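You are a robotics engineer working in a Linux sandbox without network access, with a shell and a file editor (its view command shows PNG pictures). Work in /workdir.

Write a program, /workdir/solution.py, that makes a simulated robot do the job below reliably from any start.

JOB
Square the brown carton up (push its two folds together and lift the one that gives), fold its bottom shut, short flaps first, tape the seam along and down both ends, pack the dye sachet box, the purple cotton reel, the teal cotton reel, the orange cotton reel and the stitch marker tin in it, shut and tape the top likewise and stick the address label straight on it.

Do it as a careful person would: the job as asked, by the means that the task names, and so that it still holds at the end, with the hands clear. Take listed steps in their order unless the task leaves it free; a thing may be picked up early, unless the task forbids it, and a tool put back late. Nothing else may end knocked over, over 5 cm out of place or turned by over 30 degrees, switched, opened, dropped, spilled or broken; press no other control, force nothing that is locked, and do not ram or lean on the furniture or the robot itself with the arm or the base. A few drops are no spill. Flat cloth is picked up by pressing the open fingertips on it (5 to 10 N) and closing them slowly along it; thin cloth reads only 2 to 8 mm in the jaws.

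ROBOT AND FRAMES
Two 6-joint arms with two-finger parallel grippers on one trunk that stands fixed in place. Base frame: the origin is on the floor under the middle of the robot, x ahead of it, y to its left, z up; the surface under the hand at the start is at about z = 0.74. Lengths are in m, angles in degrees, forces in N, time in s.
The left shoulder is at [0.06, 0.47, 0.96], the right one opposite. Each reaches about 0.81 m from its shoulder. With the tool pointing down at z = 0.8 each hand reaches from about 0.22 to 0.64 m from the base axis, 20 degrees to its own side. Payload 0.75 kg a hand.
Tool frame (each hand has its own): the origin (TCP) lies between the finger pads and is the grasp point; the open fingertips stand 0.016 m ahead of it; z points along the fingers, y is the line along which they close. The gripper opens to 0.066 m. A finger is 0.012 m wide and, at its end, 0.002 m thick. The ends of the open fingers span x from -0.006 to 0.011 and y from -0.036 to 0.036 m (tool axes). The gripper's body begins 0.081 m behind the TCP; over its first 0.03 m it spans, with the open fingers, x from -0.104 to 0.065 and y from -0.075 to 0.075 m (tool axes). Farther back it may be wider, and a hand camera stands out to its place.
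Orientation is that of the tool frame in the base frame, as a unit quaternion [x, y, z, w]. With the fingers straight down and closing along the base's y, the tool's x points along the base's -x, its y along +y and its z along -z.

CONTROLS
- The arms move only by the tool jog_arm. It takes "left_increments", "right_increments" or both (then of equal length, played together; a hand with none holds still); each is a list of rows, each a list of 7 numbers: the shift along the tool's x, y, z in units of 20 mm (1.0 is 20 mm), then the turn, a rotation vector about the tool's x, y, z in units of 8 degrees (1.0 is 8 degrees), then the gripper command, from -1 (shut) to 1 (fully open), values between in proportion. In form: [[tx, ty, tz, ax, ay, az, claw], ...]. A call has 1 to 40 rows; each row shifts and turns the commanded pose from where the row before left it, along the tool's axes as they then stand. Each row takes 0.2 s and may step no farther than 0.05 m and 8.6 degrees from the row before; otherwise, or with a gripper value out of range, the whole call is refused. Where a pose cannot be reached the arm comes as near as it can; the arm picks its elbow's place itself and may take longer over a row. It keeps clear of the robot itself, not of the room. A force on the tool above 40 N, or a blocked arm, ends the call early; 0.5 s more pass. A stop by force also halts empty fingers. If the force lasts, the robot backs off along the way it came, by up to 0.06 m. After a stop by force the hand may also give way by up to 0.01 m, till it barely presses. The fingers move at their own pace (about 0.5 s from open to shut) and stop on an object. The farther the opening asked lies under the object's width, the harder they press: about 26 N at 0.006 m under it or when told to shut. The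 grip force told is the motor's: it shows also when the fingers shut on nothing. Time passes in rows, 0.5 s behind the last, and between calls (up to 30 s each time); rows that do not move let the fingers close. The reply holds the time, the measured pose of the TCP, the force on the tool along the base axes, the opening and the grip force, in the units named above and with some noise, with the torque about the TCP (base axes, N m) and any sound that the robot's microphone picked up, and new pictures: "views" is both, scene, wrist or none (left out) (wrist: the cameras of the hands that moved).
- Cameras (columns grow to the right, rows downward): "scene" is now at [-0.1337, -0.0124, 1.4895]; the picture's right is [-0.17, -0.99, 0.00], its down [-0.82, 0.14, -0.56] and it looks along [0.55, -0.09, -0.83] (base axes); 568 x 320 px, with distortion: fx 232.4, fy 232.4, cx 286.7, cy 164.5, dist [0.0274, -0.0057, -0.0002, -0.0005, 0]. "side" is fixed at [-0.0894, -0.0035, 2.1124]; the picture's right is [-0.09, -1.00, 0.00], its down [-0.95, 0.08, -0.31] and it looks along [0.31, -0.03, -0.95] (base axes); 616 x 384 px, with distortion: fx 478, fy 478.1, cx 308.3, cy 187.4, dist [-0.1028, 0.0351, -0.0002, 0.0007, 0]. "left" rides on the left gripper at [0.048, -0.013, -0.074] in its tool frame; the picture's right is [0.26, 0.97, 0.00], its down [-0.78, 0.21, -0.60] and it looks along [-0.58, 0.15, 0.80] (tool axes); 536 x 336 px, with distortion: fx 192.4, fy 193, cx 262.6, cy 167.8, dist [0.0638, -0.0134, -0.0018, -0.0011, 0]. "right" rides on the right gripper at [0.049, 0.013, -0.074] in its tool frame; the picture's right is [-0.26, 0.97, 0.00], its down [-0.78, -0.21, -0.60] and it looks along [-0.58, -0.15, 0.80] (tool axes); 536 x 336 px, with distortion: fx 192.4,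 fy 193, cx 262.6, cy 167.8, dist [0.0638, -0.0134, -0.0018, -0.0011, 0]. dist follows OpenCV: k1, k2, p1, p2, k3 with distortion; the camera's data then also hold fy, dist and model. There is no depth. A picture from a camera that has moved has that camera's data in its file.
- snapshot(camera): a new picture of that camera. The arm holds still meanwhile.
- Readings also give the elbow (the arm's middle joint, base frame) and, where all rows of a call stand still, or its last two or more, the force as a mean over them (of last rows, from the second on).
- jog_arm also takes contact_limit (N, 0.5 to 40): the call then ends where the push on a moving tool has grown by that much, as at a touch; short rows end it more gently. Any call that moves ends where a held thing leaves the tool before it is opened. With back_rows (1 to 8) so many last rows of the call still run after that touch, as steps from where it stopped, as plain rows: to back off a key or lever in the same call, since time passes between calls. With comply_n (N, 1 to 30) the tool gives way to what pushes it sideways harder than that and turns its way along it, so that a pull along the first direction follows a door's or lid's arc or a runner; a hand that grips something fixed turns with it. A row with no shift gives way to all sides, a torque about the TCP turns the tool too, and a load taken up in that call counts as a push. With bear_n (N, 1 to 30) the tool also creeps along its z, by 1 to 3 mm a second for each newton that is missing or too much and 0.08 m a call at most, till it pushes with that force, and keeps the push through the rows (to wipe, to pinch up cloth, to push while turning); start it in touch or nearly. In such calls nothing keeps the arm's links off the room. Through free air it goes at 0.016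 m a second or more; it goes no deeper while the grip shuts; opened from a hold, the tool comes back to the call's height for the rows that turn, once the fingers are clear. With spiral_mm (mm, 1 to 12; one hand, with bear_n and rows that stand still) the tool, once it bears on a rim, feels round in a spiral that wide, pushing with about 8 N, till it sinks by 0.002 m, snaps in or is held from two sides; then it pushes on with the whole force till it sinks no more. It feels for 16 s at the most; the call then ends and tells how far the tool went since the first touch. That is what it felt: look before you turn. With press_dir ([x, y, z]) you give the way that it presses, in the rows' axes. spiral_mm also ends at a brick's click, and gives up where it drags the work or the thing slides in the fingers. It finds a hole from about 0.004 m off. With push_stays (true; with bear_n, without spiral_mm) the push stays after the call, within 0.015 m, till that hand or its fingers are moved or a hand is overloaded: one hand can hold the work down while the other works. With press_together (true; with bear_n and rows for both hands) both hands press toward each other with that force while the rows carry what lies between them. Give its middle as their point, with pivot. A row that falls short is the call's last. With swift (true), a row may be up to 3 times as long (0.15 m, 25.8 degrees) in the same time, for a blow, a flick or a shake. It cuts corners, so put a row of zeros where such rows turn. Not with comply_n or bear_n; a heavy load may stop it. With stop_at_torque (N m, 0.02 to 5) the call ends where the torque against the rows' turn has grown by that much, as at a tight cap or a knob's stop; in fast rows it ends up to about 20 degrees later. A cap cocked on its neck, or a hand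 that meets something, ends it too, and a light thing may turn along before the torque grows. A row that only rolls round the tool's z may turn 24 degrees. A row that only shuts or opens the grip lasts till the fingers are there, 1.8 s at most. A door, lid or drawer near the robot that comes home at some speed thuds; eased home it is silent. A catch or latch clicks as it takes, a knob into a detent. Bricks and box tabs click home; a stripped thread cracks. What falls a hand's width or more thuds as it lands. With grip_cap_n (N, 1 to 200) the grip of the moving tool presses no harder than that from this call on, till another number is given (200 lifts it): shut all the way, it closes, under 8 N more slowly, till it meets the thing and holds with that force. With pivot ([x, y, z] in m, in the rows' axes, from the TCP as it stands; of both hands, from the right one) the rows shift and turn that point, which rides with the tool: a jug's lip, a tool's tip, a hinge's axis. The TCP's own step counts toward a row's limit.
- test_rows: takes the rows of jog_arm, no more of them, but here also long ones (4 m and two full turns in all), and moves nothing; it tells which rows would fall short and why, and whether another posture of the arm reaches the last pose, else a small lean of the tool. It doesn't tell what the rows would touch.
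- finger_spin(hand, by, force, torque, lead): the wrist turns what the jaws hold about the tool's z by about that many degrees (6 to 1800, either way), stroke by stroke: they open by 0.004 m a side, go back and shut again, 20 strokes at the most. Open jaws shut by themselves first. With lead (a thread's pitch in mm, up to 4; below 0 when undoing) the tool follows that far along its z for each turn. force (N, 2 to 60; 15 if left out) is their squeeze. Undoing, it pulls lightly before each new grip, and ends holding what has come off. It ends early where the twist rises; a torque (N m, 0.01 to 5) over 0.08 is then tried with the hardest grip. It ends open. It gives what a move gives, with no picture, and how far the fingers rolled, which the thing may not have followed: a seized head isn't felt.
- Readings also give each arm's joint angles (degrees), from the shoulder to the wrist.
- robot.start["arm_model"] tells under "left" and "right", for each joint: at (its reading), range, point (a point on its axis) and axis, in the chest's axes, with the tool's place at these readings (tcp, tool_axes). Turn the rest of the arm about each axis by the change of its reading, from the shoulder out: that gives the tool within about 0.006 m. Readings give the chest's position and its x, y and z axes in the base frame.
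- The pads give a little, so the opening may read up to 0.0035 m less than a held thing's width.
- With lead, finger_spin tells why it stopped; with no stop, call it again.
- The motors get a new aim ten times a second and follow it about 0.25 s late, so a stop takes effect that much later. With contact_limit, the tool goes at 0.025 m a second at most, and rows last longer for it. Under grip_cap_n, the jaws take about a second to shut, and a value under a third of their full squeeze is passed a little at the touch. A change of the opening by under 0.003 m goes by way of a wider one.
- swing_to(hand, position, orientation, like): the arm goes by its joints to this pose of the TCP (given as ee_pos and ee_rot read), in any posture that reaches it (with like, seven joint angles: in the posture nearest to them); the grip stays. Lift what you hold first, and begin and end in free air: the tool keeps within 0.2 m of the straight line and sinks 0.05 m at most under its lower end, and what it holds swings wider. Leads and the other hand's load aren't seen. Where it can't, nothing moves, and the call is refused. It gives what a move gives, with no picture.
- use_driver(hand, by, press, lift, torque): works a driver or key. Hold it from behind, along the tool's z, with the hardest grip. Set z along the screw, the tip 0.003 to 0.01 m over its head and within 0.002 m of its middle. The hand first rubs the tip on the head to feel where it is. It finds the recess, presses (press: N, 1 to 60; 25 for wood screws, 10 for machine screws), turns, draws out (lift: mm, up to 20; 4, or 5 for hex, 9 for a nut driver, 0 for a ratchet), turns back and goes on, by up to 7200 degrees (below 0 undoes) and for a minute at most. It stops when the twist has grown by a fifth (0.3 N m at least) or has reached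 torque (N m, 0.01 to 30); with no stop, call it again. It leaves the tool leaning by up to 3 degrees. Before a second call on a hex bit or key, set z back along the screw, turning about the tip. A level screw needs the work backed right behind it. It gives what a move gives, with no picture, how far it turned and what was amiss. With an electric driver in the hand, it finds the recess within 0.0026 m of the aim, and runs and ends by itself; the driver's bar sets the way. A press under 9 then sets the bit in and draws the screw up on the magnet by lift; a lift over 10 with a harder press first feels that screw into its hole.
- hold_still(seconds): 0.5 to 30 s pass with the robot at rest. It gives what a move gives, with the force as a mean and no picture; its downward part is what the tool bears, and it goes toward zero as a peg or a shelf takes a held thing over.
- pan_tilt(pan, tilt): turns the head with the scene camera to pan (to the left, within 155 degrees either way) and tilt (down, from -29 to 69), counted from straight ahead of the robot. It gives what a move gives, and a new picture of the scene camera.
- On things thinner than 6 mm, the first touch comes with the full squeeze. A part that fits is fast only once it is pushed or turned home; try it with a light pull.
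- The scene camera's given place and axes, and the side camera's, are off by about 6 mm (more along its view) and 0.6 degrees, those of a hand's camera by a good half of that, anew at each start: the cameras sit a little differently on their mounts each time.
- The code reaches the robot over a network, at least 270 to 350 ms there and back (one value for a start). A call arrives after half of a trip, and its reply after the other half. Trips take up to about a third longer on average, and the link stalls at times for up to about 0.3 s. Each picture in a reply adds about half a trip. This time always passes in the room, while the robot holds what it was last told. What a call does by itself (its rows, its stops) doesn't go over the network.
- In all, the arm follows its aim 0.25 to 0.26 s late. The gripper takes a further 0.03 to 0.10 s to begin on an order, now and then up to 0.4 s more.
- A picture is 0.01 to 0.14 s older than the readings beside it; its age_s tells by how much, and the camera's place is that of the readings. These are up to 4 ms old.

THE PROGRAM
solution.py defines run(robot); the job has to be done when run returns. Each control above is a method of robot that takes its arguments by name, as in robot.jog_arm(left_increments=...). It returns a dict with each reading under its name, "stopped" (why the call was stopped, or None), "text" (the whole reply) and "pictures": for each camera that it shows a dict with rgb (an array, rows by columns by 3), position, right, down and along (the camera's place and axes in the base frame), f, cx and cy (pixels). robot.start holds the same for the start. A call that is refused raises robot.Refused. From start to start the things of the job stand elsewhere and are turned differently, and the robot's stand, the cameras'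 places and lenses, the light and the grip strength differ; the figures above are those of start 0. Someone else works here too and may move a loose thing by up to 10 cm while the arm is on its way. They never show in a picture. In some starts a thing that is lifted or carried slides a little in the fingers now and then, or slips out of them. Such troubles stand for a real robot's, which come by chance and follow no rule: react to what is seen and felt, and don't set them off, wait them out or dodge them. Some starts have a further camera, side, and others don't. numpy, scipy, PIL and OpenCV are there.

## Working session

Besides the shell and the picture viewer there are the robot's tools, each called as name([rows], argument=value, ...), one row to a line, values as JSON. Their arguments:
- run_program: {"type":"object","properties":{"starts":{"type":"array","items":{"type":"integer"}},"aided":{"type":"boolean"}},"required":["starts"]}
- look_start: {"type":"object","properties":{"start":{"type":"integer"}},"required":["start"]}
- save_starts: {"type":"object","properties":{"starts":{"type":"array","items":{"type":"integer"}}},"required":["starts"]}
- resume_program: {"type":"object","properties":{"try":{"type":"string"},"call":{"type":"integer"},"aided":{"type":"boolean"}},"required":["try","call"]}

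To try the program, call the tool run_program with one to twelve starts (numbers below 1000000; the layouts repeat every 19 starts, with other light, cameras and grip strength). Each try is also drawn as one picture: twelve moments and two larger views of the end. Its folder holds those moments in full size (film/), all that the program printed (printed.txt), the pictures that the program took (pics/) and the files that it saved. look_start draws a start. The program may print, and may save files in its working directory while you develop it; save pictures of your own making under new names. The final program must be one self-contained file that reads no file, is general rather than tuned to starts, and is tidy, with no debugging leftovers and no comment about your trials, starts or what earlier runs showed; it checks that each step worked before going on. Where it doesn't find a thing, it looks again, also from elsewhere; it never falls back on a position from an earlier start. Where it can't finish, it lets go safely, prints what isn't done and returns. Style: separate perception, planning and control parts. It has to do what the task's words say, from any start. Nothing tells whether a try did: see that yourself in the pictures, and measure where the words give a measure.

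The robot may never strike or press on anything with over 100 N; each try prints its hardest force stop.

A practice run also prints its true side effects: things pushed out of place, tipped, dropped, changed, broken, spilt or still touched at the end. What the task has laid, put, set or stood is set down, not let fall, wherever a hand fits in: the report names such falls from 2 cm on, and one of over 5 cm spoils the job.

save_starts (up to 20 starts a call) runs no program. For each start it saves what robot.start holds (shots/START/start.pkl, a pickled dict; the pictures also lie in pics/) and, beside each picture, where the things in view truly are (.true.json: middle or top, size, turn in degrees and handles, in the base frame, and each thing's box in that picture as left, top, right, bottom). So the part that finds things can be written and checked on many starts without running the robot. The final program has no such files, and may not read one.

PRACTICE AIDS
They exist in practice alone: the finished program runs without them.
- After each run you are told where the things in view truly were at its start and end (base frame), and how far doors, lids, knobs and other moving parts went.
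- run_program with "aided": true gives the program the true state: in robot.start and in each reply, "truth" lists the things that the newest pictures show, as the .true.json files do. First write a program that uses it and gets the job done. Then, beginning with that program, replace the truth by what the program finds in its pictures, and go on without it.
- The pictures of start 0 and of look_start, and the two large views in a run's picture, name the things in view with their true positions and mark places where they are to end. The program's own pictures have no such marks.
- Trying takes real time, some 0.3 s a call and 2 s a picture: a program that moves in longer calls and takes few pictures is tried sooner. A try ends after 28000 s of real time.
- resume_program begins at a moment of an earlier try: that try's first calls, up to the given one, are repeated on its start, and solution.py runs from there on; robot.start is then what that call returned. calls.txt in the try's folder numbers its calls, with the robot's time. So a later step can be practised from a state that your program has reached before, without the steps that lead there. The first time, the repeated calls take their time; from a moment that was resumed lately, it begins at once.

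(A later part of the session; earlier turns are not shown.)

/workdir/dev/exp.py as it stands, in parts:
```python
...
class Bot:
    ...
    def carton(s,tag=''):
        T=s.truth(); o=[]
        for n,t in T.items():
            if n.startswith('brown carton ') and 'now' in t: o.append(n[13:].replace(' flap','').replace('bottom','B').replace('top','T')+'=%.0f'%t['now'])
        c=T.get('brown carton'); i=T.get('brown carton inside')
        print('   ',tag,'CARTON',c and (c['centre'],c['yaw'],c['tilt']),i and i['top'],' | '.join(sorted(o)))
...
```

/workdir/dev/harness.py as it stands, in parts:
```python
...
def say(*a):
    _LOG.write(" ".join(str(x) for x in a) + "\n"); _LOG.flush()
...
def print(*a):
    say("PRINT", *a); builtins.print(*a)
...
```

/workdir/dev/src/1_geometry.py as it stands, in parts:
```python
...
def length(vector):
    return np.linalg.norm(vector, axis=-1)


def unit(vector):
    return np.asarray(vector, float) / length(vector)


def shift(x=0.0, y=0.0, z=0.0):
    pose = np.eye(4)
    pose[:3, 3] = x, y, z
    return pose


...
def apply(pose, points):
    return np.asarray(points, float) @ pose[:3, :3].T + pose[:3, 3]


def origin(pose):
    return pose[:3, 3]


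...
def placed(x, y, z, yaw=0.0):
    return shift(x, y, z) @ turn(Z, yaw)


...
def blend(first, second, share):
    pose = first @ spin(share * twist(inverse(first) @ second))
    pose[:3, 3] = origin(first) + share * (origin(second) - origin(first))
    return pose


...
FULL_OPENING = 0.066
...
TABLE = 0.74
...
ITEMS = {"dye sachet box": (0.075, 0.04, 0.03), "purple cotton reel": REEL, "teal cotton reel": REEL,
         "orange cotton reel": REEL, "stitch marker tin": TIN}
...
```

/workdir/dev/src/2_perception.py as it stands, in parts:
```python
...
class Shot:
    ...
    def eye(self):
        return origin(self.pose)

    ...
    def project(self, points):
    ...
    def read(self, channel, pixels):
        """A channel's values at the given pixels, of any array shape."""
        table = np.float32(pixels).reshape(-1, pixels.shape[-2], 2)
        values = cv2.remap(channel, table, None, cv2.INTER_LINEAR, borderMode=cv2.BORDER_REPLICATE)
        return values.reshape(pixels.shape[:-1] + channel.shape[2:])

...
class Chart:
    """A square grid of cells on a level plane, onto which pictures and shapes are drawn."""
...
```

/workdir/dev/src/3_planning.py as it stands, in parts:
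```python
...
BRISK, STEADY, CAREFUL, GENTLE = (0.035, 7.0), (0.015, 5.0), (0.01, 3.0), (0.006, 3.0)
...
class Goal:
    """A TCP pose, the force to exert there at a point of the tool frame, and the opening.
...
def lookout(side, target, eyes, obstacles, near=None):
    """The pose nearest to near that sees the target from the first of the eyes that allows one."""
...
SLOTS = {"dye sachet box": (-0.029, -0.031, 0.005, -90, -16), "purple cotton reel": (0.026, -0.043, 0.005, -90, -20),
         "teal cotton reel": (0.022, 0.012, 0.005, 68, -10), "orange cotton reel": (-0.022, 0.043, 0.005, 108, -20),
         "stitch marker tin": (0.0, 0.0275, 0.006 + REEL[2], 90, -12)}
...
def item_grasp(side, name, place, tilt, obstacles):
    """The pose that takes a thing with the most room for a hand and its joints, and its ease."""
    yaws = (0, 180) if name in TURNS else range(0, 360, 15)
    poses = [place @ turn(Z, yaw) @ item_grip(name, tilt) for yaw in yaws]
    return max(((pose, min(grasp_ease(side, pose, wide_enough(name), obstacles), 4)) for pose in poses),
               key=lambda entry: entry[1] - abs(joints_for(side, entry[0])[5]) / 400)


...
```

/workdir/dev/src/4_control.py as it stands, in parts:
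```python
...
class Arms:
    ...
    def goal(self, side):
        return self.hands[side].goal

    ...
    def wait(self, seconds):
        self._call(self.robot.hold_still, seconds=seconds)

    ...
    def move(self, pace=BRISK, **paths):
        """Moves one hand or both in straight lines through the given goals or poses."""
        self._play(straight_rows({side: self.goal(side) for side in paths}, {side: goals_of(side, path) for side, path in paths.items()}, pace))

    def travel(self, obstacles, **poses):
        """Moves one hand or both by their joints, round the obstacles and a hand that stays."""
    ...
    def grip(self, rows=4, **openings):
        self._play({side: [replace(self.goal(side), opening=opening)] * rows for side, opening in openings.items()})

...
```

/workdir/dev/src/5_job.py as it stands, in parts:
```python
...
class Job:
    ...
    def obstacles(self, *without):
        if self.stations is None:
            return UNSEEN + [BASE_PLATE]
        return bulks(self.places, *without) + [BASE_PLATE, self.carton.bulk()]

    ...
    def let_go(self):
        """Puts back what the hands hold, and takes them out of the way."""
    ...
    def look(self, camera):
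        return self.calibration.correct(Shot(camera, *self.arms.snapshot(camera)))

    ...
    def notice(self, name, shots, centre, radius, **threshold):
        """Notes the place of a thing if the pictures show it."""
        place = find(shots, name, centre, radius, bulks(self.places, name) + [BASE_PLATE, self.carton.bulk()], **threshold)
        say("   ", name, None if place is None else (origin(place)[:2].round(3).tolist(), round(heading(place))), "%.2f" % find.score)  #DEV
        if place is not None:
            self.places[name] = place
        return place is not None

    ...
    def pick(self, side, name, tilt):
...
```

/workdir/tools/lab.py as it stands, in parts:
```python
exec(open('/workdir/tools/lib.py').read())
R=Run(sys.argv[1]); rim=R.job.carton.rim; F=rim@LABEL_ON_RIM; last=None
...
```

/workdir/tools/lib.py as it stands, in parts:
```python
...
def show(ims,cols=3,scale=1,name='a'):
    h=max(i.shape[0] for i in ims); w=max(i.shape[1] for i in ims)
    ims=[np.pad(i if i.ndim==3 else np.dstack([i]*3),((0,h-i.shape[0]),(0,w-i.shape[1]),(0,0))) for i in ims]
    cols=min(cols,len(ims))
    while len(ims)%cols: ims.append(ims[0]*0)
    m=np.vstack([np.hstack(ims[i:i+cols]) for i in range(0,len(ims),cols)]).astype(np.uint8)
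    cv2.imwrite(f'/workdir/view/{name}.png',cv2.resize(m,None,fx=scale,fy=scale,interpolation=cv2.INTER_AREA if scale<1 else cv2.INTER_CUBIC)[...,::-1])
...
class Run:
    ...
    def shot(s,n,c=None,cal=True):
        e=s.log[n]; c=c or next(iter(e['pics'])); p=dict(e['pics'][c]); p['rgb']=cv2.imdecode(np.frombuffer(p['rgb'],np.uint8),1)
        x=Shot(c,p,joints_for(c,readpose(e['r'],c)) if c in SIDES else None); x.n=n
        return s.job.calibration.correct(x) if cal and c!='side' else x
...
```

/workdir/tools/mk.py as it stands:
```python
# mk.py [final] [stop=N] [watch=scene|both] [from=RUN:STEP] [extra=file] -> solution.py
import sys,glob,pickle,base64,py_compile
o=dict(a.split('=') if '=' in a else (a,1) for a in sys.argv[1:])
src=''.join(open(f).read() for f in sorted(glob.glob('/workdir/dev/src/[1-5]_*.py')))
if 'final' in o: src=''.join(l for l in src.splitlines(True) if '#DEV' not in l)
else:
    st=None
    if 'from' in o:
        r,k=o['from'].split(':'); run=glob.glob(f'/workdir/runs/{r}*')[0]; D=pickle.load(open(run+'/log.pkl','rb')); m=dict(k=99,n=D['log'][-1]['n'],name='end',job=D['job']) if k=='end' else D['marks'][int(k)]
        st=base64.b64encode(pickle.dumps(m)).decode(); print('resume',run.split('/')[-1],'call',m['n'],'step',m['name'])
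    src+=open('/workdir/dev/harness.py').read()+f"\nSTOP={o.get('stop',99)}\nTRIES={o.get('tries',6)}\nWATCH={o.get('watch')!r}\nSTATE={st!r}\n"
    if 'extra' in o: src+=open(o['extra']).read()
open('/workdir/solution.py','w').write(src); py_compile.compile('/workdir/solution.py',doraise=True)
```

```bash
cd /workdir; cat > dev/x_drop.py <<'E'
def extra(job):
    rng = np.random.default_rng(int(abs(origin(job.carton.pose)[1]) * 1e5))
    arms = job.arms
    for rep in range(3):
        for name in ITEMS:
            if name not in job.places: continue
            try:
                tilt = SLOTS[name][4]
                if item_grasp("left", name, job.places[name], tilt, job.obstacles(name))[1] < 0.5: continue
                job.pick("left", name, tilt)
            except Failure as f:
                say("skip", name, f); job.let_go(); continue
            p = arms.goal("left").pose
            q = origin(p); h = rng.uniform(0.03, 0.14)
            d = unit(np.array([0.38, q[1] - 0.02, q[2]]) - q) * 0.03
            g = placed(*q + d + h * Z, rng.uniform(-25, 25)) @ shift(*-q) @ p
            try:
                arms.move(BRISK, left=[blend(p, g, 0.6), Goal(g, opening=FULL_OPENING)])
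            except Failure as f:
                say("move", f); arms.grip(left=FULL_OPENING)
            arms.wait(2); job.holds.clear(); arms.hands["left"].load = None
            S = [job.look("left"), job.look("scene")]
            T = {t["name"]: t for e in arms.robot.log[-2:] for t in e["r"].get("truth", [])}.get(name)
            say("DROP", name, "h %.2f" % (h + 0.06), T and (T["centre"], T["tilt"], "moved %.3f" % length((np.array(T["centre"]) - q - d)[:2])))
            if T and T["tilt"] > 20:
                c = np.array(T["centre"]); c[2] = TABLE
                for back, side_ in ((0.04, 0), (0.08, 0.08)):
                    with suppress(Failure):
                        job.travel(left=lookout("left", c, [c + (-back, side_, up) for up in (0.2, 0.26, 0.32)], job.obstacles(), arms.goal("left").pose)); job.look("left")
            elif T: job.notice(name, S[:1], np.array(T["centre"]), 0.03)
E
python3 tools/mk.py tries=2 stop=1 extra=dev/x_drop.py
```

```text
(no output)
```

run_program(starts=[2,7,9,11], aided=true)

```text
start 2: the program ran to its end; ended at 363 s after 213 calls; force stops 0; side effects: dye box was dropped, not set down; cop purple was dropped, not set down; cop teal was dropped, not set down; cop orange was dropped, not set down; marker tin was dropped, not set down; dye sachet box was let fall 9 cm into its place; picture: runs/094_start2/film.png
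truly, at the start (base frame, m): brown carton middle [0.374, -0.109, 0.742], turned -90.0 degrees; dye sachet box middle [0.275, 0.239, 0.755], turned -164.0 degrees; brown carton inside top [0.329, -0.109, 0.818], turned -90.0 degrees; purple cotton reel middle [0.298, 0.109, 0.761], turned 97.0 degrees; teal cotton reel middle [0.398, 0.306, 0.761], turned -82.0 degrees; orange cotton reel middle [0.381, 0.105, 0.761], turned -106.0 degrees; stitch marker tin middle [0.467, 0.058, 0.753], turned 30.0 degrees; address label middle [0.462, 0.18, 0.815], turned -90.0 degrees; brown carton left wall middle [0.374, -0.074, 0.748], turned to 2.0 degrees (shut 90.0, open 0.0); brown carton left bottom flap middle [0.289, -0.074, 0.748], turned to 0.0 degrees (shut 90.0, open 0.0); brown carton front bottom flap middle [0.285, -0.109, 0.742], turned to 0.0 degrees (shut 90.0, open 0.0); brown carton left top flap middle [0.459, -0.073, 0.748], turned to 0.0 degrees (shut 90.0, open 0.0); brown carton front top flap middle [0.463, -0.108, 0.742], turned to 0.0 degrees (shut 90.0, open 0.0); brown carton back wall middle [0.375, -0.259, 0.751], turned to 178.0 degrees (shut 90.0, open 0.0); brown carton back bottom flap middle [0.286, -0.259, 0.751], turned to 0.0 degrees (shut 90.0, open 0.0); brown carton back top flap middle [0.464, -0.258, 0.751], turned to 0.0 degrees (shut 90.0, open 0.0)
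truly, at the end (base frame, m): brown carton middle [0.374, -0.109, 0.742], turned -90.0 degrees; dye sachet box middle [0.33, 0.225, 0.755], turned -153.0 degrees; brown carton inside top [0.329, -0.109, 0.818], turned -90.0 degrees; purple cotton reel middle [0.318, 0.064, 0.765], turned 107.0 degrees; teal cotton reel middle [0.421, 0.258, 0.761], turned -100.0 degrees; orange cotton reel middle [0.39, 0.082, 0.765], turned -178.0 degrees; stitch marker tin middle [0.401, 0.007, 0.759], turned -139.0 degrees; address label middle [0.462, 0.18, 0.815], turned -90.0 degrees; label feeder middle [0.488, 0.18, 0.777], turned -90.0 degrees; brown carton left wall middle [0.374, -0.074, 0.748], turned to 2.0 degrees (shut 90.0, open 0.0); brown carton left bottom flap middle [0.289, -0.075, 0.748], turned to 0.0 degrees (shut 90.0, open 0.0); brown carton left top flap middle [0.459, -0.073, 0.748], turned to 0.0 degrees (shut 90.0, open 0.0); brown carton front bottom flap middle [0.285, -0.11, 0.742], turned to 0.0 degrees (shut 90.0, open 0.0); brown carton front top flap middle [0.463, -0.108, 0.742], turned to 0.0 degrees (shut 90.0, open 0.0); red tape gun middle [0.371, -0.506, 0.769], turned 10.0 degrees; brown carton back wall middle [0.375, -0.259, 0.751], turned to 178.0 degrees (shut 90.0, open 0.0)
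truly, parts that move: brown carton left wall turns from 90 (shut) to 0 (open) degrees: 2 at the start, 2 to 2 on the way, 2 at the end; brown carton left bottom flap turns from 90 (shut) to 0 (open) degrees: 0 at the start, 0 to 0 on the way, 0 at the end; brown carton front bottom flap turns from 90 (shut) to 0 (open) degrees: 0 at the start, 0 to 0 on the way, 0 at the end; brown carton left top flap turns from 90 (shut) to 0 (open) degrees: 0 at the start, 0 to 0 on the way, 0 at the end; brown carton front top flap turns from 90 (shut) to 0 (open) degrees: 0 at the start, 0 to 0 on the way, 0 at the end; brown carton back wall turns from 90 (shut) to 0 (open) degrees: 178 at the start, 178 to 178 on the way, 178 at the end; brown carton back bottom flap turns from 90 (shut) to 0 (open) degrees: 0 at the start, 0 to 0 on the way, 0 at the end; brown carton back top flap turns from 90 (shut) to 0 (open) degrees: 0 at the start, 0 to 0 on the way, 0 at the end

start 7: the program ran to its end; ended at 381 s after 233 calls; force stops 0; side effects: dye box was dropped, not set down; cop purple was dropped, not set down; cop teal was dropped, not set down; cop orange was dropped, not set down; marker tin was dropped, not set down; dye sachet box was let fall 10 cm into its place; picture: runs/094_start7/film.png
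truly, at the start (base frame, m): brown carton middle [0.384, -0.147, 0.742], turned -87.0 degrees; dye sachet box middle [0.479, 0.086, 0.755], turned 13.0 degrees; brown carton inside top [0.339, -0.15, 0.818], turned -87.0 degrees; purple cotton reel middle [0.435, 0.207, 0.761], turned 22.0 degrees; teal cotton reel middle [0.33, 0.345, 0.761], turned 56.0 degrees; orange cotton reel middle [0.286, 0.041, 0.761], turned -88.0 degrees; stitch marker tin middle [0.408, 0.306, 0.753], turned 84.0 degrees; address label middle [0.528, 0.201, 0.815], turned -90.0 degrees; brown carton left wall middle [0.381, -0.112, 0.748], turned to 2.0 degrees (shut 90.0, open 0.0); brown carton left bottom flap middle [0.297, -0.117, 0.748], turned to 0.0 degrees (shut 90.0, open 0.0); brown carton front bottom flap middle [0.295, -0.152, 0.742], turned to 0.0 degrees (shut 90.0, open 0.0); brown carton left top flap middle [0.466, -0.107, 0.748], turned to 0.0 degrees (shut 90.0, open 0.0); brown carton front top flap middle [0.472, -0.142, 0.742], turned to 0.0 degrees (shut 90.0, open 0.0); label feeder middle [0.554, 0.201, 0.777], turned -90.0 degrees; brown carton back wall middle [0.392, -0.297, 0.751], turned to 178.0 degrees (shut 90.0, open 0.0); brown carton back bottom flap middle [0.304, -0.302, 0.751], turned to 0.0 degrees (shut 90.0, open 0.0)
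truly, at the end (base frame, m): dye sachet box middle [0.432, 0.068, 0.755], turned -6.0 degrees; brown carton inside top [0.339, -0.15, 0.818], turned -87.0 degrees; purple cotton reel middle [0.399, 0.146, 0.761], turned 26.0 degrees; teal cotton reel middle [0.36, 0.364, 0.764], turned 20.0 degrees; orange cotton reel middle [0.378, 0.013, 0.765], turned -176.0 degrees; stitch marker tin middle [0.394, 0.262, 0.753], turned 71.0 degrees; address label middle [0.528, 0.201, 0.815], turned -90.0 degrees; label feeder middle [0.554, 0.201, 0.777], turned -90.0 degrees; red tape gun middle [0.417, -0.536, 0.769], turned 13.0 degrees; brown carton right bottom flap middle [0.31, -0.337, 0.744], turned to -0.0 degrees (shut 90.0, open 0.0); brown carton right wall middle [0.394, -0.333, 0.744], turned to 2.0 degrees (shut 90.0, open 0.0); brown carton back bottom flap middle [0.304, -0.303, 0.751], turned to 0.0 degrees (shut 90.0, open 0.0); brown carton left wall middle [0.382, -0.113, 0.748], turned to 2.0 degrees (shut 90.0, open 0.0); brown carton left top flap middle [0.467, -0.108, 0.748], turned to -0.0 degrees (shut 90.0, open 0.0); brown carton back wall middle [0.392, -0.298, 0.751], turned to 178.0 degrees (shut 90.0, open 0.0); brown carton left bottom flap middle [0.297, -0.118, 0.748], turned to -0.0 degrees (shut 90.0, open 0.0)
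truly, parts that move: brown carton left wall turns from 90 (shut) to 0 (open) degrees: 2 at the start, 2 to 2 on the way, 2 at the end; brown carton left bottom flap turns from 90 (shut) to 0 (open) degrees: 0 at the start, 0 to 0 on the way, -0 at the end; brown carton front bottom flap turns from 90 (shut) to 0 (open) degrees: 0 at the start, 0 to 0 on the way, 0 at the end; brown carton left top flap turns from 90 (shut) to 0 (open) degrees: 0 at the start, 0 to 0 on the way, -0 at the end; brown carton front top flap turns from 90 (shut) to 0 (open) degrees: 0 at the start, 0 to 0 on the way, 0 at the end; brown carton back wall turns from 90 (shut) to 0 (open) degrees: 178 at the start, 178 to 178 on the way, 178 at the end; brown carton back bottom flap turns from 90 (shut) to 0 (open) degrees: 0 at the start, 0 to 0 on the way, 0 at the end; brown carton back top flap turns from 90 (shut) to 0 (open) degrees: 0 at the start, 0 to 0 on the way, 0 at the end

start 9: the program ran to its end; ended at 372 s after 208 calls; force stops 0; side effects: dye box was dropped, not set down; cop purple was dropped, not set down; cop teal was dropped, not set down; cop orange was dropped, not set down; marker tin was dropped, not set down; dye sachet box was let fall 10 cm into its place; picture: runs/094_start9/film.png
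truly, at the start (base frame, m): dye sachet box middle [0.258, 0.37, 0.755], turned -95.0 degrees; brown carton inside top [0.297, -0.045, 0.818], turned -90.0 degrees; purple cotton reel middle [0.348, 0.229, 0.761], turned -4.0 degrees; teal cotton reel middle [0.403, 0.117, 0.761], turned 169.0 degrees; orange cotton reel middle [0.293, 0.116, 0.761], turned 87.0 degrees; stitch marker tin middle [0.363, 0.39, 0.753], turned 113.0 degrees; address label middle [0.462, 0.23, 0.815], turned -90.0 degrees; label feeder middle [0.488, 0.23, 0.777], turned -90.0 degrees; brown carton left wall middle [0.342, -0.01, 0.748], turned to 2.0 degrees (shut 90.0, open 0.0); brown carton left top flap middle [0.427, -0.01, 0.748], turned to 0.0 degrees (shut 90.0, open 0.0); brown carton left bottom flap middle [0.257, -0.01, 0.748], turned to 0.0 degrees (shut 90.0, open 0.0); brown carton front top flap middle [0.431, -0.045, 0.742], turned to 0.0 degrees (shut 90.0, open 0.0); brown carton front bottom flap middle [0.253, -0.045, 0.742], turned to 0.0 degrees (shut 90.0, open 0.0); brown carton back wall middle [0.342, -0.195, 0.751], turned to 178.0 degrees (shut 90.0, open 0.0); brown carton back top flap middle [0.431, -0.195, 0.751], turned to 0.0 degrees (shut 90.0, open 0.0); brown carton back bottom flap middle [0.253, -0.195, 0.751], turned to 0.0 degrees (shut 90.0, open 0.0)
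truly, at the end (base frame, m): brown carton middle [0.342, -0.047, 0.742], turned -90.0 degrees; dye sachet box middle [0.288, 0.362, 0.755], turned -82.0 degrees; brown carton inside top [0.298, -0.047, 0.818], turned -90.0 degrees; purple cotton reel middle [0.359, 0.178, 0.765], turned -73.0 degrees; teal cotton reel middle [0.414, 0.076, 0.765], turned -133.0 degrees; orange cotton reel middle [0.324, 0.09, 0.761], turned 110.0 degrees; stitch marker tin middle [0.378, 0.337, 0.753], turned 115.0 degrees; address label middle [0.462, 0.23, 0.815], turned -90.0 degrees; label feeder middle [0.488, 0.23, 0.777], turned -90.0 degrees; red tape gun middle [0.371, -0.456, 0.769], turned 10.0 degrees; brown carton left wall middle [0.342, -0.012, 0.748], turned to 2.0 degrees (shut 90.0, open 0.0); brown carton left top flap middle [0.427, -0.012, 0.748], turned to 0.4 degrees (shut 90.0, open 0.0); brown carton left bottom flap middle [0.257, -0.012, 0.748], turned to 0.0 degrees (shut 90.0, open 0.0); brown carton front top flap middle [0.431, -0.047, 0.742], turned to 0.0 degrees (shut 90.0, open 0.0); brown carton front bottom flap middle [0.253, -0.047, 0.742], turned to 0.0 degrees (shut 90.0, open 0.0)
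truly, parts that move: brown carton left wall turns from 90 (shut) to 0 (open) degrees: 2 at the start, 2 to 2 on the way, 2 at the end; brown carton left top flap turns from 90 (shut) to 0 (open) degrees: 0 at the start, 0 to 0.4 on the way, 0.4 at the end; brown carton left bottom flap turns from 90 (shut) to 0 (open) degrees: 0 at the start, 0 to 0 on the way, 0 at the end; brown carton front top flap turns from 90 (shut) to 0 (open) degrees: 0 at the start, 0 to 0 on the way, 0 at the end; brown carton front bottom flap turns from 90 (shut) to 0 (open) degrees: 0 at the start, 0 to 0 on the way, 0 at the end; brown carton back wall turns from 90 (shut) to 0 (open) degrees: 178 at the start, 178 to 178 on the way, 178 at the end; brown carton back top flap turns from 90 (shut) to 0 (open) degrees: 0 at the start, 0 to 0 on the way, 0 at the end; brown carton back bottom flap turns from 90 (shut) to 0 (open) degrees: 0 at the start, 0 to 0 on the way, 0 at the end

start 11: the program ran to its end; ended at 311 s after 186 calls; force stops 0; side effects: dye box was dropped, not set down; cop purple was dropped, not set down; cop teal was dropped, not set down; cop orange was dropped, not set down; marker tin was dropped, not set down; dye sachet box was let fall 7 cm into its place; picture: runs/094_start11/film.png
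truly, at the start (base frame, m): brown carton middle [0.362, -0.177, 0.742], turned -84.0 degrees; dye sachet box middle [0.53, 0.242, 0.755], turned -79.0 degrees; brown carton inside top [0.318, -0.182, 0.818], turned -84.0 degrees; purple cotton reel middle [0.271, 0.013, 0.761], turned 67.0 degrees; teal cotton reel middle [0.408, 0.294, 0.761], turned -115.0 degrees; orange cotton reel middle [0.369, 0.082, 0.761], turned -10.0 degrees; stitch marker tin middle [0.37, 0.16, 0.753], turned -8.0 degrees; address label middle [0.485, 0.098, 0.815], turned -108.0 degrees; label feeder middle [0.509, 0.09, 0.777], turned -108.0 degrees; brown carton left wall middle [0.358, -0.143, 0.748], turned to 2.0 degrees (shut 90.0, open 0.0); brown carton left bottom flap middle [0.273, -0.152, 0.748], turned to 0.0 degrees (shut 90.0, open 0.0); brown carton front bottom flap middle [0.274, -0.187, 0.742], turned to 0.0 degrees (shut 90.0, open 0.0); brown carton left top flap middle [0.442, -0.133, 0.748], turned to 0.0 degrees (shut 90.0, open 0.0); brown carton front top flap middle [0.45, -0.167, 0.742], turned to 0.0 degrees (shut 90.0, open 0.0); brown carton back wall middle [0.379, -0.326, 0.751], turned to 178.0 degrees (shut 90.0, open 0.0); brown carton back bottom flap middle [0.29, -0.336, 0.751], turned to 0.0 degrees (shut 90.0, open 0.0)
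truly, at the end (base frame, m): dye sachet box middle [0.525, 0.253, 0.76], turned -87.0 degrees; brown carton inside top [0.318, -0.183, 0.818], turned -83.0 degrees; purple cotton reel middle [0.329, -0.045, 0.761], turned 101.0 degrees; teal cotton reel middle [0.452, 0.238, 0.761], turned -120.0 degrees; orange cotton reel middle [0.421, 0.081, 0.761], turned -38.0 degrees; stitch marker tin middle [0.425, 0.132, 0.753], turned -20.0 degrees; address label middle [0.485, 0.098, 0.815], turned -108.0 degrees; label feeder middle [0.509, 0.09, 0.777], turned -108.0 degrees; red tape gun middle [0.443, -0.573, 0.769], turned 16.0 degrees; brown carton right bottom flap middle [0.298, -0.371, 0.744], turned to -0.0 degrees (shut 90.0, open 0.0); brown carton right wall middle [0.383, -0.362, 0.744], turned to 2.0 degrees (shut 90.0, open 0.0); brown carton back bottom flap middle [0.291, -0.337, 0.751], turned to 0.0 degrees (shut 90.0, open 0.0); brown carton back wall middle [0.379, -0.327, 0.751], turned to 178.0 degrees (shut 90.0, open 0.0); brown carton left top flap middle [0.442, -0.133, 0.748], turned to 0.0 degrees (shut 90.0, open 0.0); brown carton left wall middle [0.358, -0.143, 0.748], turned to 2.0 degrees (shut 90.0, open 0.0); brown carton back top flap middle [0.467, -0.317, 0.751], turned to 0.0 degrees (shut 90.0, open 0.0)
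truly, parts that move: brown carton left wall turns from 90 (shut) to 0 (open) degrees: 2 at the start, 2 to 2 on the way, 2 at the end; brown carton left bottom flap turns from 90 (shut) to 0 (open) degrees: 0 at the start, 0 to 0 on the way, 0 at the end; brown carton front bottom flap turns from 90 (shut) to 0 (open) degrees: 0 at the start, 0 to 0 on the way, 0 at the end; brown carton left top flap turns from 90 (shut) to 0 (open) degrees: 0 at the start, 0 to 0 on the way, 0 at the end; brown carton front top flap turns from 90 (shut) to 0 (open) degrees: 0 at the start, 0 to 0 on the way, 0 at the end; brown carton back wall turns from 90 (shut) to 0 (open) degrees: 178 at the start, 178 to 178 on the way, 178 at the end; brown carton back bottom flap turns from 90 (shut) to 0 (open) degrees: 0 at the start, 0 to 0 on the way, 0 at the end; brown carton back top flap turns from 90 (shut) to 0 (open) degrees: 0 at the start, 0 to 0 on the way, 0 at the end
```

```bash
cd /workdir; grep -h "DROP\|skip\|EXC" runs/094*/log.txt | sort | cut -c1-130
```

```text
DROP dye sachet box h 0.10 ([0.268, 0.367, 0.755], 0, 'moved 0.021')
DROP dye sachet box h 0.10 ([0.471, 0.084, 0.755], 0, 'moved 0.028')
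DROP dye sachet box h 0.10 ([0.525, 0.253, 0.76], 90, 'moved 0.044')
DROP dye sachet box h 0.11 ([0.313, 0.229, 0.755], 0, 'moved 0.010')
DROP dye sachet box h 0.13 ([0.514, 0.238, 0.755], 0, 'moved 0.010')
DROP dye sachet box h 0.14 ([0.295, 0.234, 0.755], 0, 'moved 0.008')
DROP dye sachet box h 0.14 ([0.33, 0.225, 0.755], 0, 'moved 0.006')
DROP dye sachet box h 0.16 ([0.288, 0.362, 0.755], 0, 'moved 0.012')
DROP dye sachet box h 0.16 ([0.432, 0.068, 0.755], 0, 'moved 0.016')
DROP dye sachet box h 0.16 ([0.451, 0.076, 0.755], 0, 'moved 0.015')
DROP orange cotton reel h 0.09 ([0.398, 0.059, 0.761], 0, 'moved 0.018')
DROP orange cotton reel h 0.11 ([0.324, 0.09, 0.761], 0, 'moved 0.012')
DROP orange cotton reel h 0.11 ([0.39, 0.082, 0.765], 90, 'moved 0.051')
DROP orange cotton reel h 0.13 ([0.379, -0.013, 0.761], 0, 'moved 0.009')
DROP orange cotton reel h 0.15 ([0.354, 0.003, 0.761], 0, 'moved 0.057')
DROP orange cotton reel h 0.15 ([0.421, 0.081, 0.761], 0, 'moved 0.047')
DROP orange cotton reel h 0.16 ([0.393, 0.087, 0.761], 0, 'moved 0.014')
DROP orange cotton reel h 0.18 ([0.307, 0.089, 0.761], 0, 'moved 0.034')
DROP orange cotton reel h 0.18 ([0.378, 0.013, 0.765], 90, 'moved 0.046')
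DROP purple cotton reel h 0.09 ([0.32, -0.027, 0.761], 0, 'moved 0.029')
DROP purple cotton reel h 0.10 ([0.428, 0.181, 0.761], 0, 'moved 0.032')
DROP purple cotton reel h 0.11 ([0.329, -0.045, 0.761], 0, 'moved 0.025')
DROP purple cotton reel h 0.11 ([0.388, 0.208, 0.761], 0, 'moved 0.021')
DROP purple cotton reel h 0.13 ([0.338, 0.081, 0.761], 0, 'moved 0.026')
DROP purple cotton reel h 0.15 ([0.309, -0.003, 0.761], 0, 'moved 0.018')
DROP purple cotton reel h 0.17 ([0.318, 0.064, 0.765], 90, 'moved 0.038')
DROP purple cotton reel h 0.17 ([0.415, 0.157, 0.761], 0, 'moved 0.026')
DROP purple cotton reel h 0.18 ([0.359, 0.178, 0.765], 90, 'moved 0.021')
DROP purple cotton reel h 0.18 ([0.399, 0.146, 0.761], 0, 'moved 0.018')
DROP stitch marker tin h 0.09 ([0.378, 0.337, 0.753], 0, 'moved 0.006')
DROP stitch marker tin h 0.10 ([0.392, 0.355, 0.753], 0, 'moved 0.016')
DROP stitch marker tin h 0.11 ([0.383, 0.296, 0.753], 0, 'moved 0.007')
DROP stitch marker tin h 0.11 ([0.395, 0.371, 0.753], 0, 'moved 0.015')
DROP stitch marker tin h 0.15 ([0.399, 0.009, 0.758], 16, 'moved 0.058')
DROP stitch marker tin h 0.19 ([0.425, 0.132, 0.753], 0, 'moved 0.042')
DROP stitch marker tin h 0.20 ([0.38, 0.288, 0.753], 0, 'moved 0.022')
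DROP stitch marker tin h 0.20 ([0.394, 0.262, 0.753], 0, 'moved 0.012')
DROP teal cotton reel h 0.10 ([0.406, 0.084, 0.764], 11, 'moved 0.013')
DROP teal cotton reel h 0.10 ([0.418, 0.282, 0.761], 0, 'moved 0.041')
DROP teal cotton reel h 0.11 ([0.443, 0.255, 0.761], 0, 'moved 0.012')
DROP teal cotton reel h 0.11 ([0.452, 0.238, 0.761], 0, 'moved 0.038')
DROP teal cotton reel h 0.12 ([0.421, 0.258, 0.761], 0, 'moved 0.032')
DROP teal cotton reel h 0.12 ([0.421, 0.273, 0.761], 0, 'moved 0.035')
DROP teal cotton reel h 0.16 ([0.357, 0.363, 0.765], 90, 'moved 0.037')
DROP teal cotton reel h 0.17 ([0.422, 0.087, 0.761], 0, 'moved 0.044')
DROP teal cotton reel h 0.18 ([0.347, 0.338, 0.761], 0, 'moved 0.008')
DROP teal cotton reel h 0.18 ([0.414, 0.076, 0.765], 13, 'moved 0.032')
DROP teal cotton reel h 0.18 ([0.461, 0.256, 0.761], 0, 'moved 0.080')
skip dye sachet box the dye sachet box is not where it was
```

```bash
cd /workdir
cat > /tmp/a.py <<'E'
exec(open('/workdir/tools/lib.py').read())
ims=[]
for r in ('094_start2','094_start7','094_start9','094_start11'):
    R=Run(r); seen=set()
    for n,e in R.log.items():
        if 'left' in e['pics'] and e['where'][-1].startswith('extra'):
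            for t in e['r'].get('truth',[]):
                if t['name'] in ITEMS and t['tilt']>20:
                    s=R.shot(n); c=np.array(t['centre'])
                    if (s.eye[2]-TABLE)/length(s.eye-c)<0.8: continue
                    k=(t['name'],sum(1 for x in seen if x[0]==t['name']))
                    if k[1]>=2: continue
                    seen.add(k)
                    ch=Chart((*c[:2],TABLE+0.03),0.06,0.0005)
                    im=s.read(s.rgb,s.project(ch.points))[::-1].copy()
                    cv2.putText(im,f"{r[-2:]} {n} y{t['yaw']:.0f}",(3,14),0,0.5,(255,255,0),1); ims.append(im); print(r,n,t)
R=Run('091_start4')
for n in (477,479,485):
    s=R.shot(n); G0=placed(0.335,-0.385,TABLE+0.054,46)
    P=apply(G0,np.stack([*np.meshgrid(np.arange(-0.18,0.18,0.00075),np.arange(0.09,-0.09,-0.00075)),np.zeros((240,480))],-1))
    im=s.read(s.rgb,s.project(P)).copy()
    for x in range(0,480,40): im[:,x]=im[:,x]//2+(0,60,0)
    for y in range(0,240,40): im[y]=im[y]//2+(0,60,0)
    ims+= [im[:,:240],im[:,240:]]
show(ims,6)
E
python3 /tmp/a.py | cut -c1-200
```

```text
094_start2 137 {'name': 'purple cotton reel', 'centre': [0.318, 0.064, 0.765], 'size': [0.049, 0.049, 0.042], 'yaw': 107.0, 'tilt': 90, 'foot_top_z': [0.738, 0.791]}
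094_start2 140 {'name': 'purple cotton reel', 'centre': [0.318, 0.064, 0.765], 'size': [0.049, 0.049, 0.042], 'yaw': 107.0, 'tilt': 90, 'foot_top_z': [0.738, 0.791]}
094_start2 208 {'name': 'orange cotton reel', 'centre': [0.39, 0.082, 0.765], 'size': [0.049, 0.049, 0.042], 'yaw': -178.0, 'tilt': 90, 'foot_top_z': [0.735, 0.794]}
094_start2 211 {'name': 'orange cotton reel', 'centre': [0.39, 0.082, 0.765], 'size': [0.049, 0.049, 0.042], 'yaw': -178.0, 'tilt': 90, 'foot_top_z': [0.735, 0.794]}
094_start7 146 {'name': 'teal cotton reel', 'centre': [0.357, 0.363, 0.765], 'size': [0.049, 0.049, 0.042], 'yaw': 20.0, 'tilt': 90, 'foot_top_z': [0.733, 0.796]}
094_start7 149 {'name': 'teal cotton reel', 'centre': [0.357, 0.363, 0.765], 'size': [0.049, 0.049, 0.042], 'yaw': 20.0, 'tilt': 90, 'foot_top_z': [0.733, 0.796]}
094_start7 215 {'name': 'orange cotton reel', 'centre': [0.378, 0.013, 0.765], 'size': [0.049, 0.049, 0.042], 'yaw': -176.0, 'tilt': 90, 'foot_top_z': [0.736, 0.793]}
094_start7 218 {'name': 'orange cotton reel', 'centre': [0.378, 0.013, 0.765], 'size': [0.049, 0.049, 0.042], 'yaw': -176.0, 'tilt': 90, 'foot_top_z': [0.736, 0.793]}
094_start9 133 {'name': 'purple cotton reel', 'centre': [0.359, 0.178, 0.765], 'size': [0.049, 0.049, 0.042], 'yaw': -73.0, 'tilt': 90, 'foot_top_z': [0.732, 0.797]}
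094_start9 136 {'name': 'purple cotton reel', 'centre': [0.359, 0.178, 0.765], 'size': [0.049, 0.049, 0.042], 'yaw': -73.0, 'tilt': 90, 'foot_top_z': [0.732, 0.797]}
094_start11 125 {'name': 'dye sachet box', 'centre': [0.525, 0.253, 0.76], 'size': [0.075, 0.04, 0.03], 'yaw': -87.0, 'tilt': 90, 'foot_top_z': [0.74, 0.78]}
094_start11 128 {'name': 'dye sachet box', 'centre': [0.525, 0.253, 0.76], 'size': [0.075, 0.04, 0.03], 'yaw': -87.0, 'tilt': 90, 'foot_top_z': [0.74, 0.78]}
```

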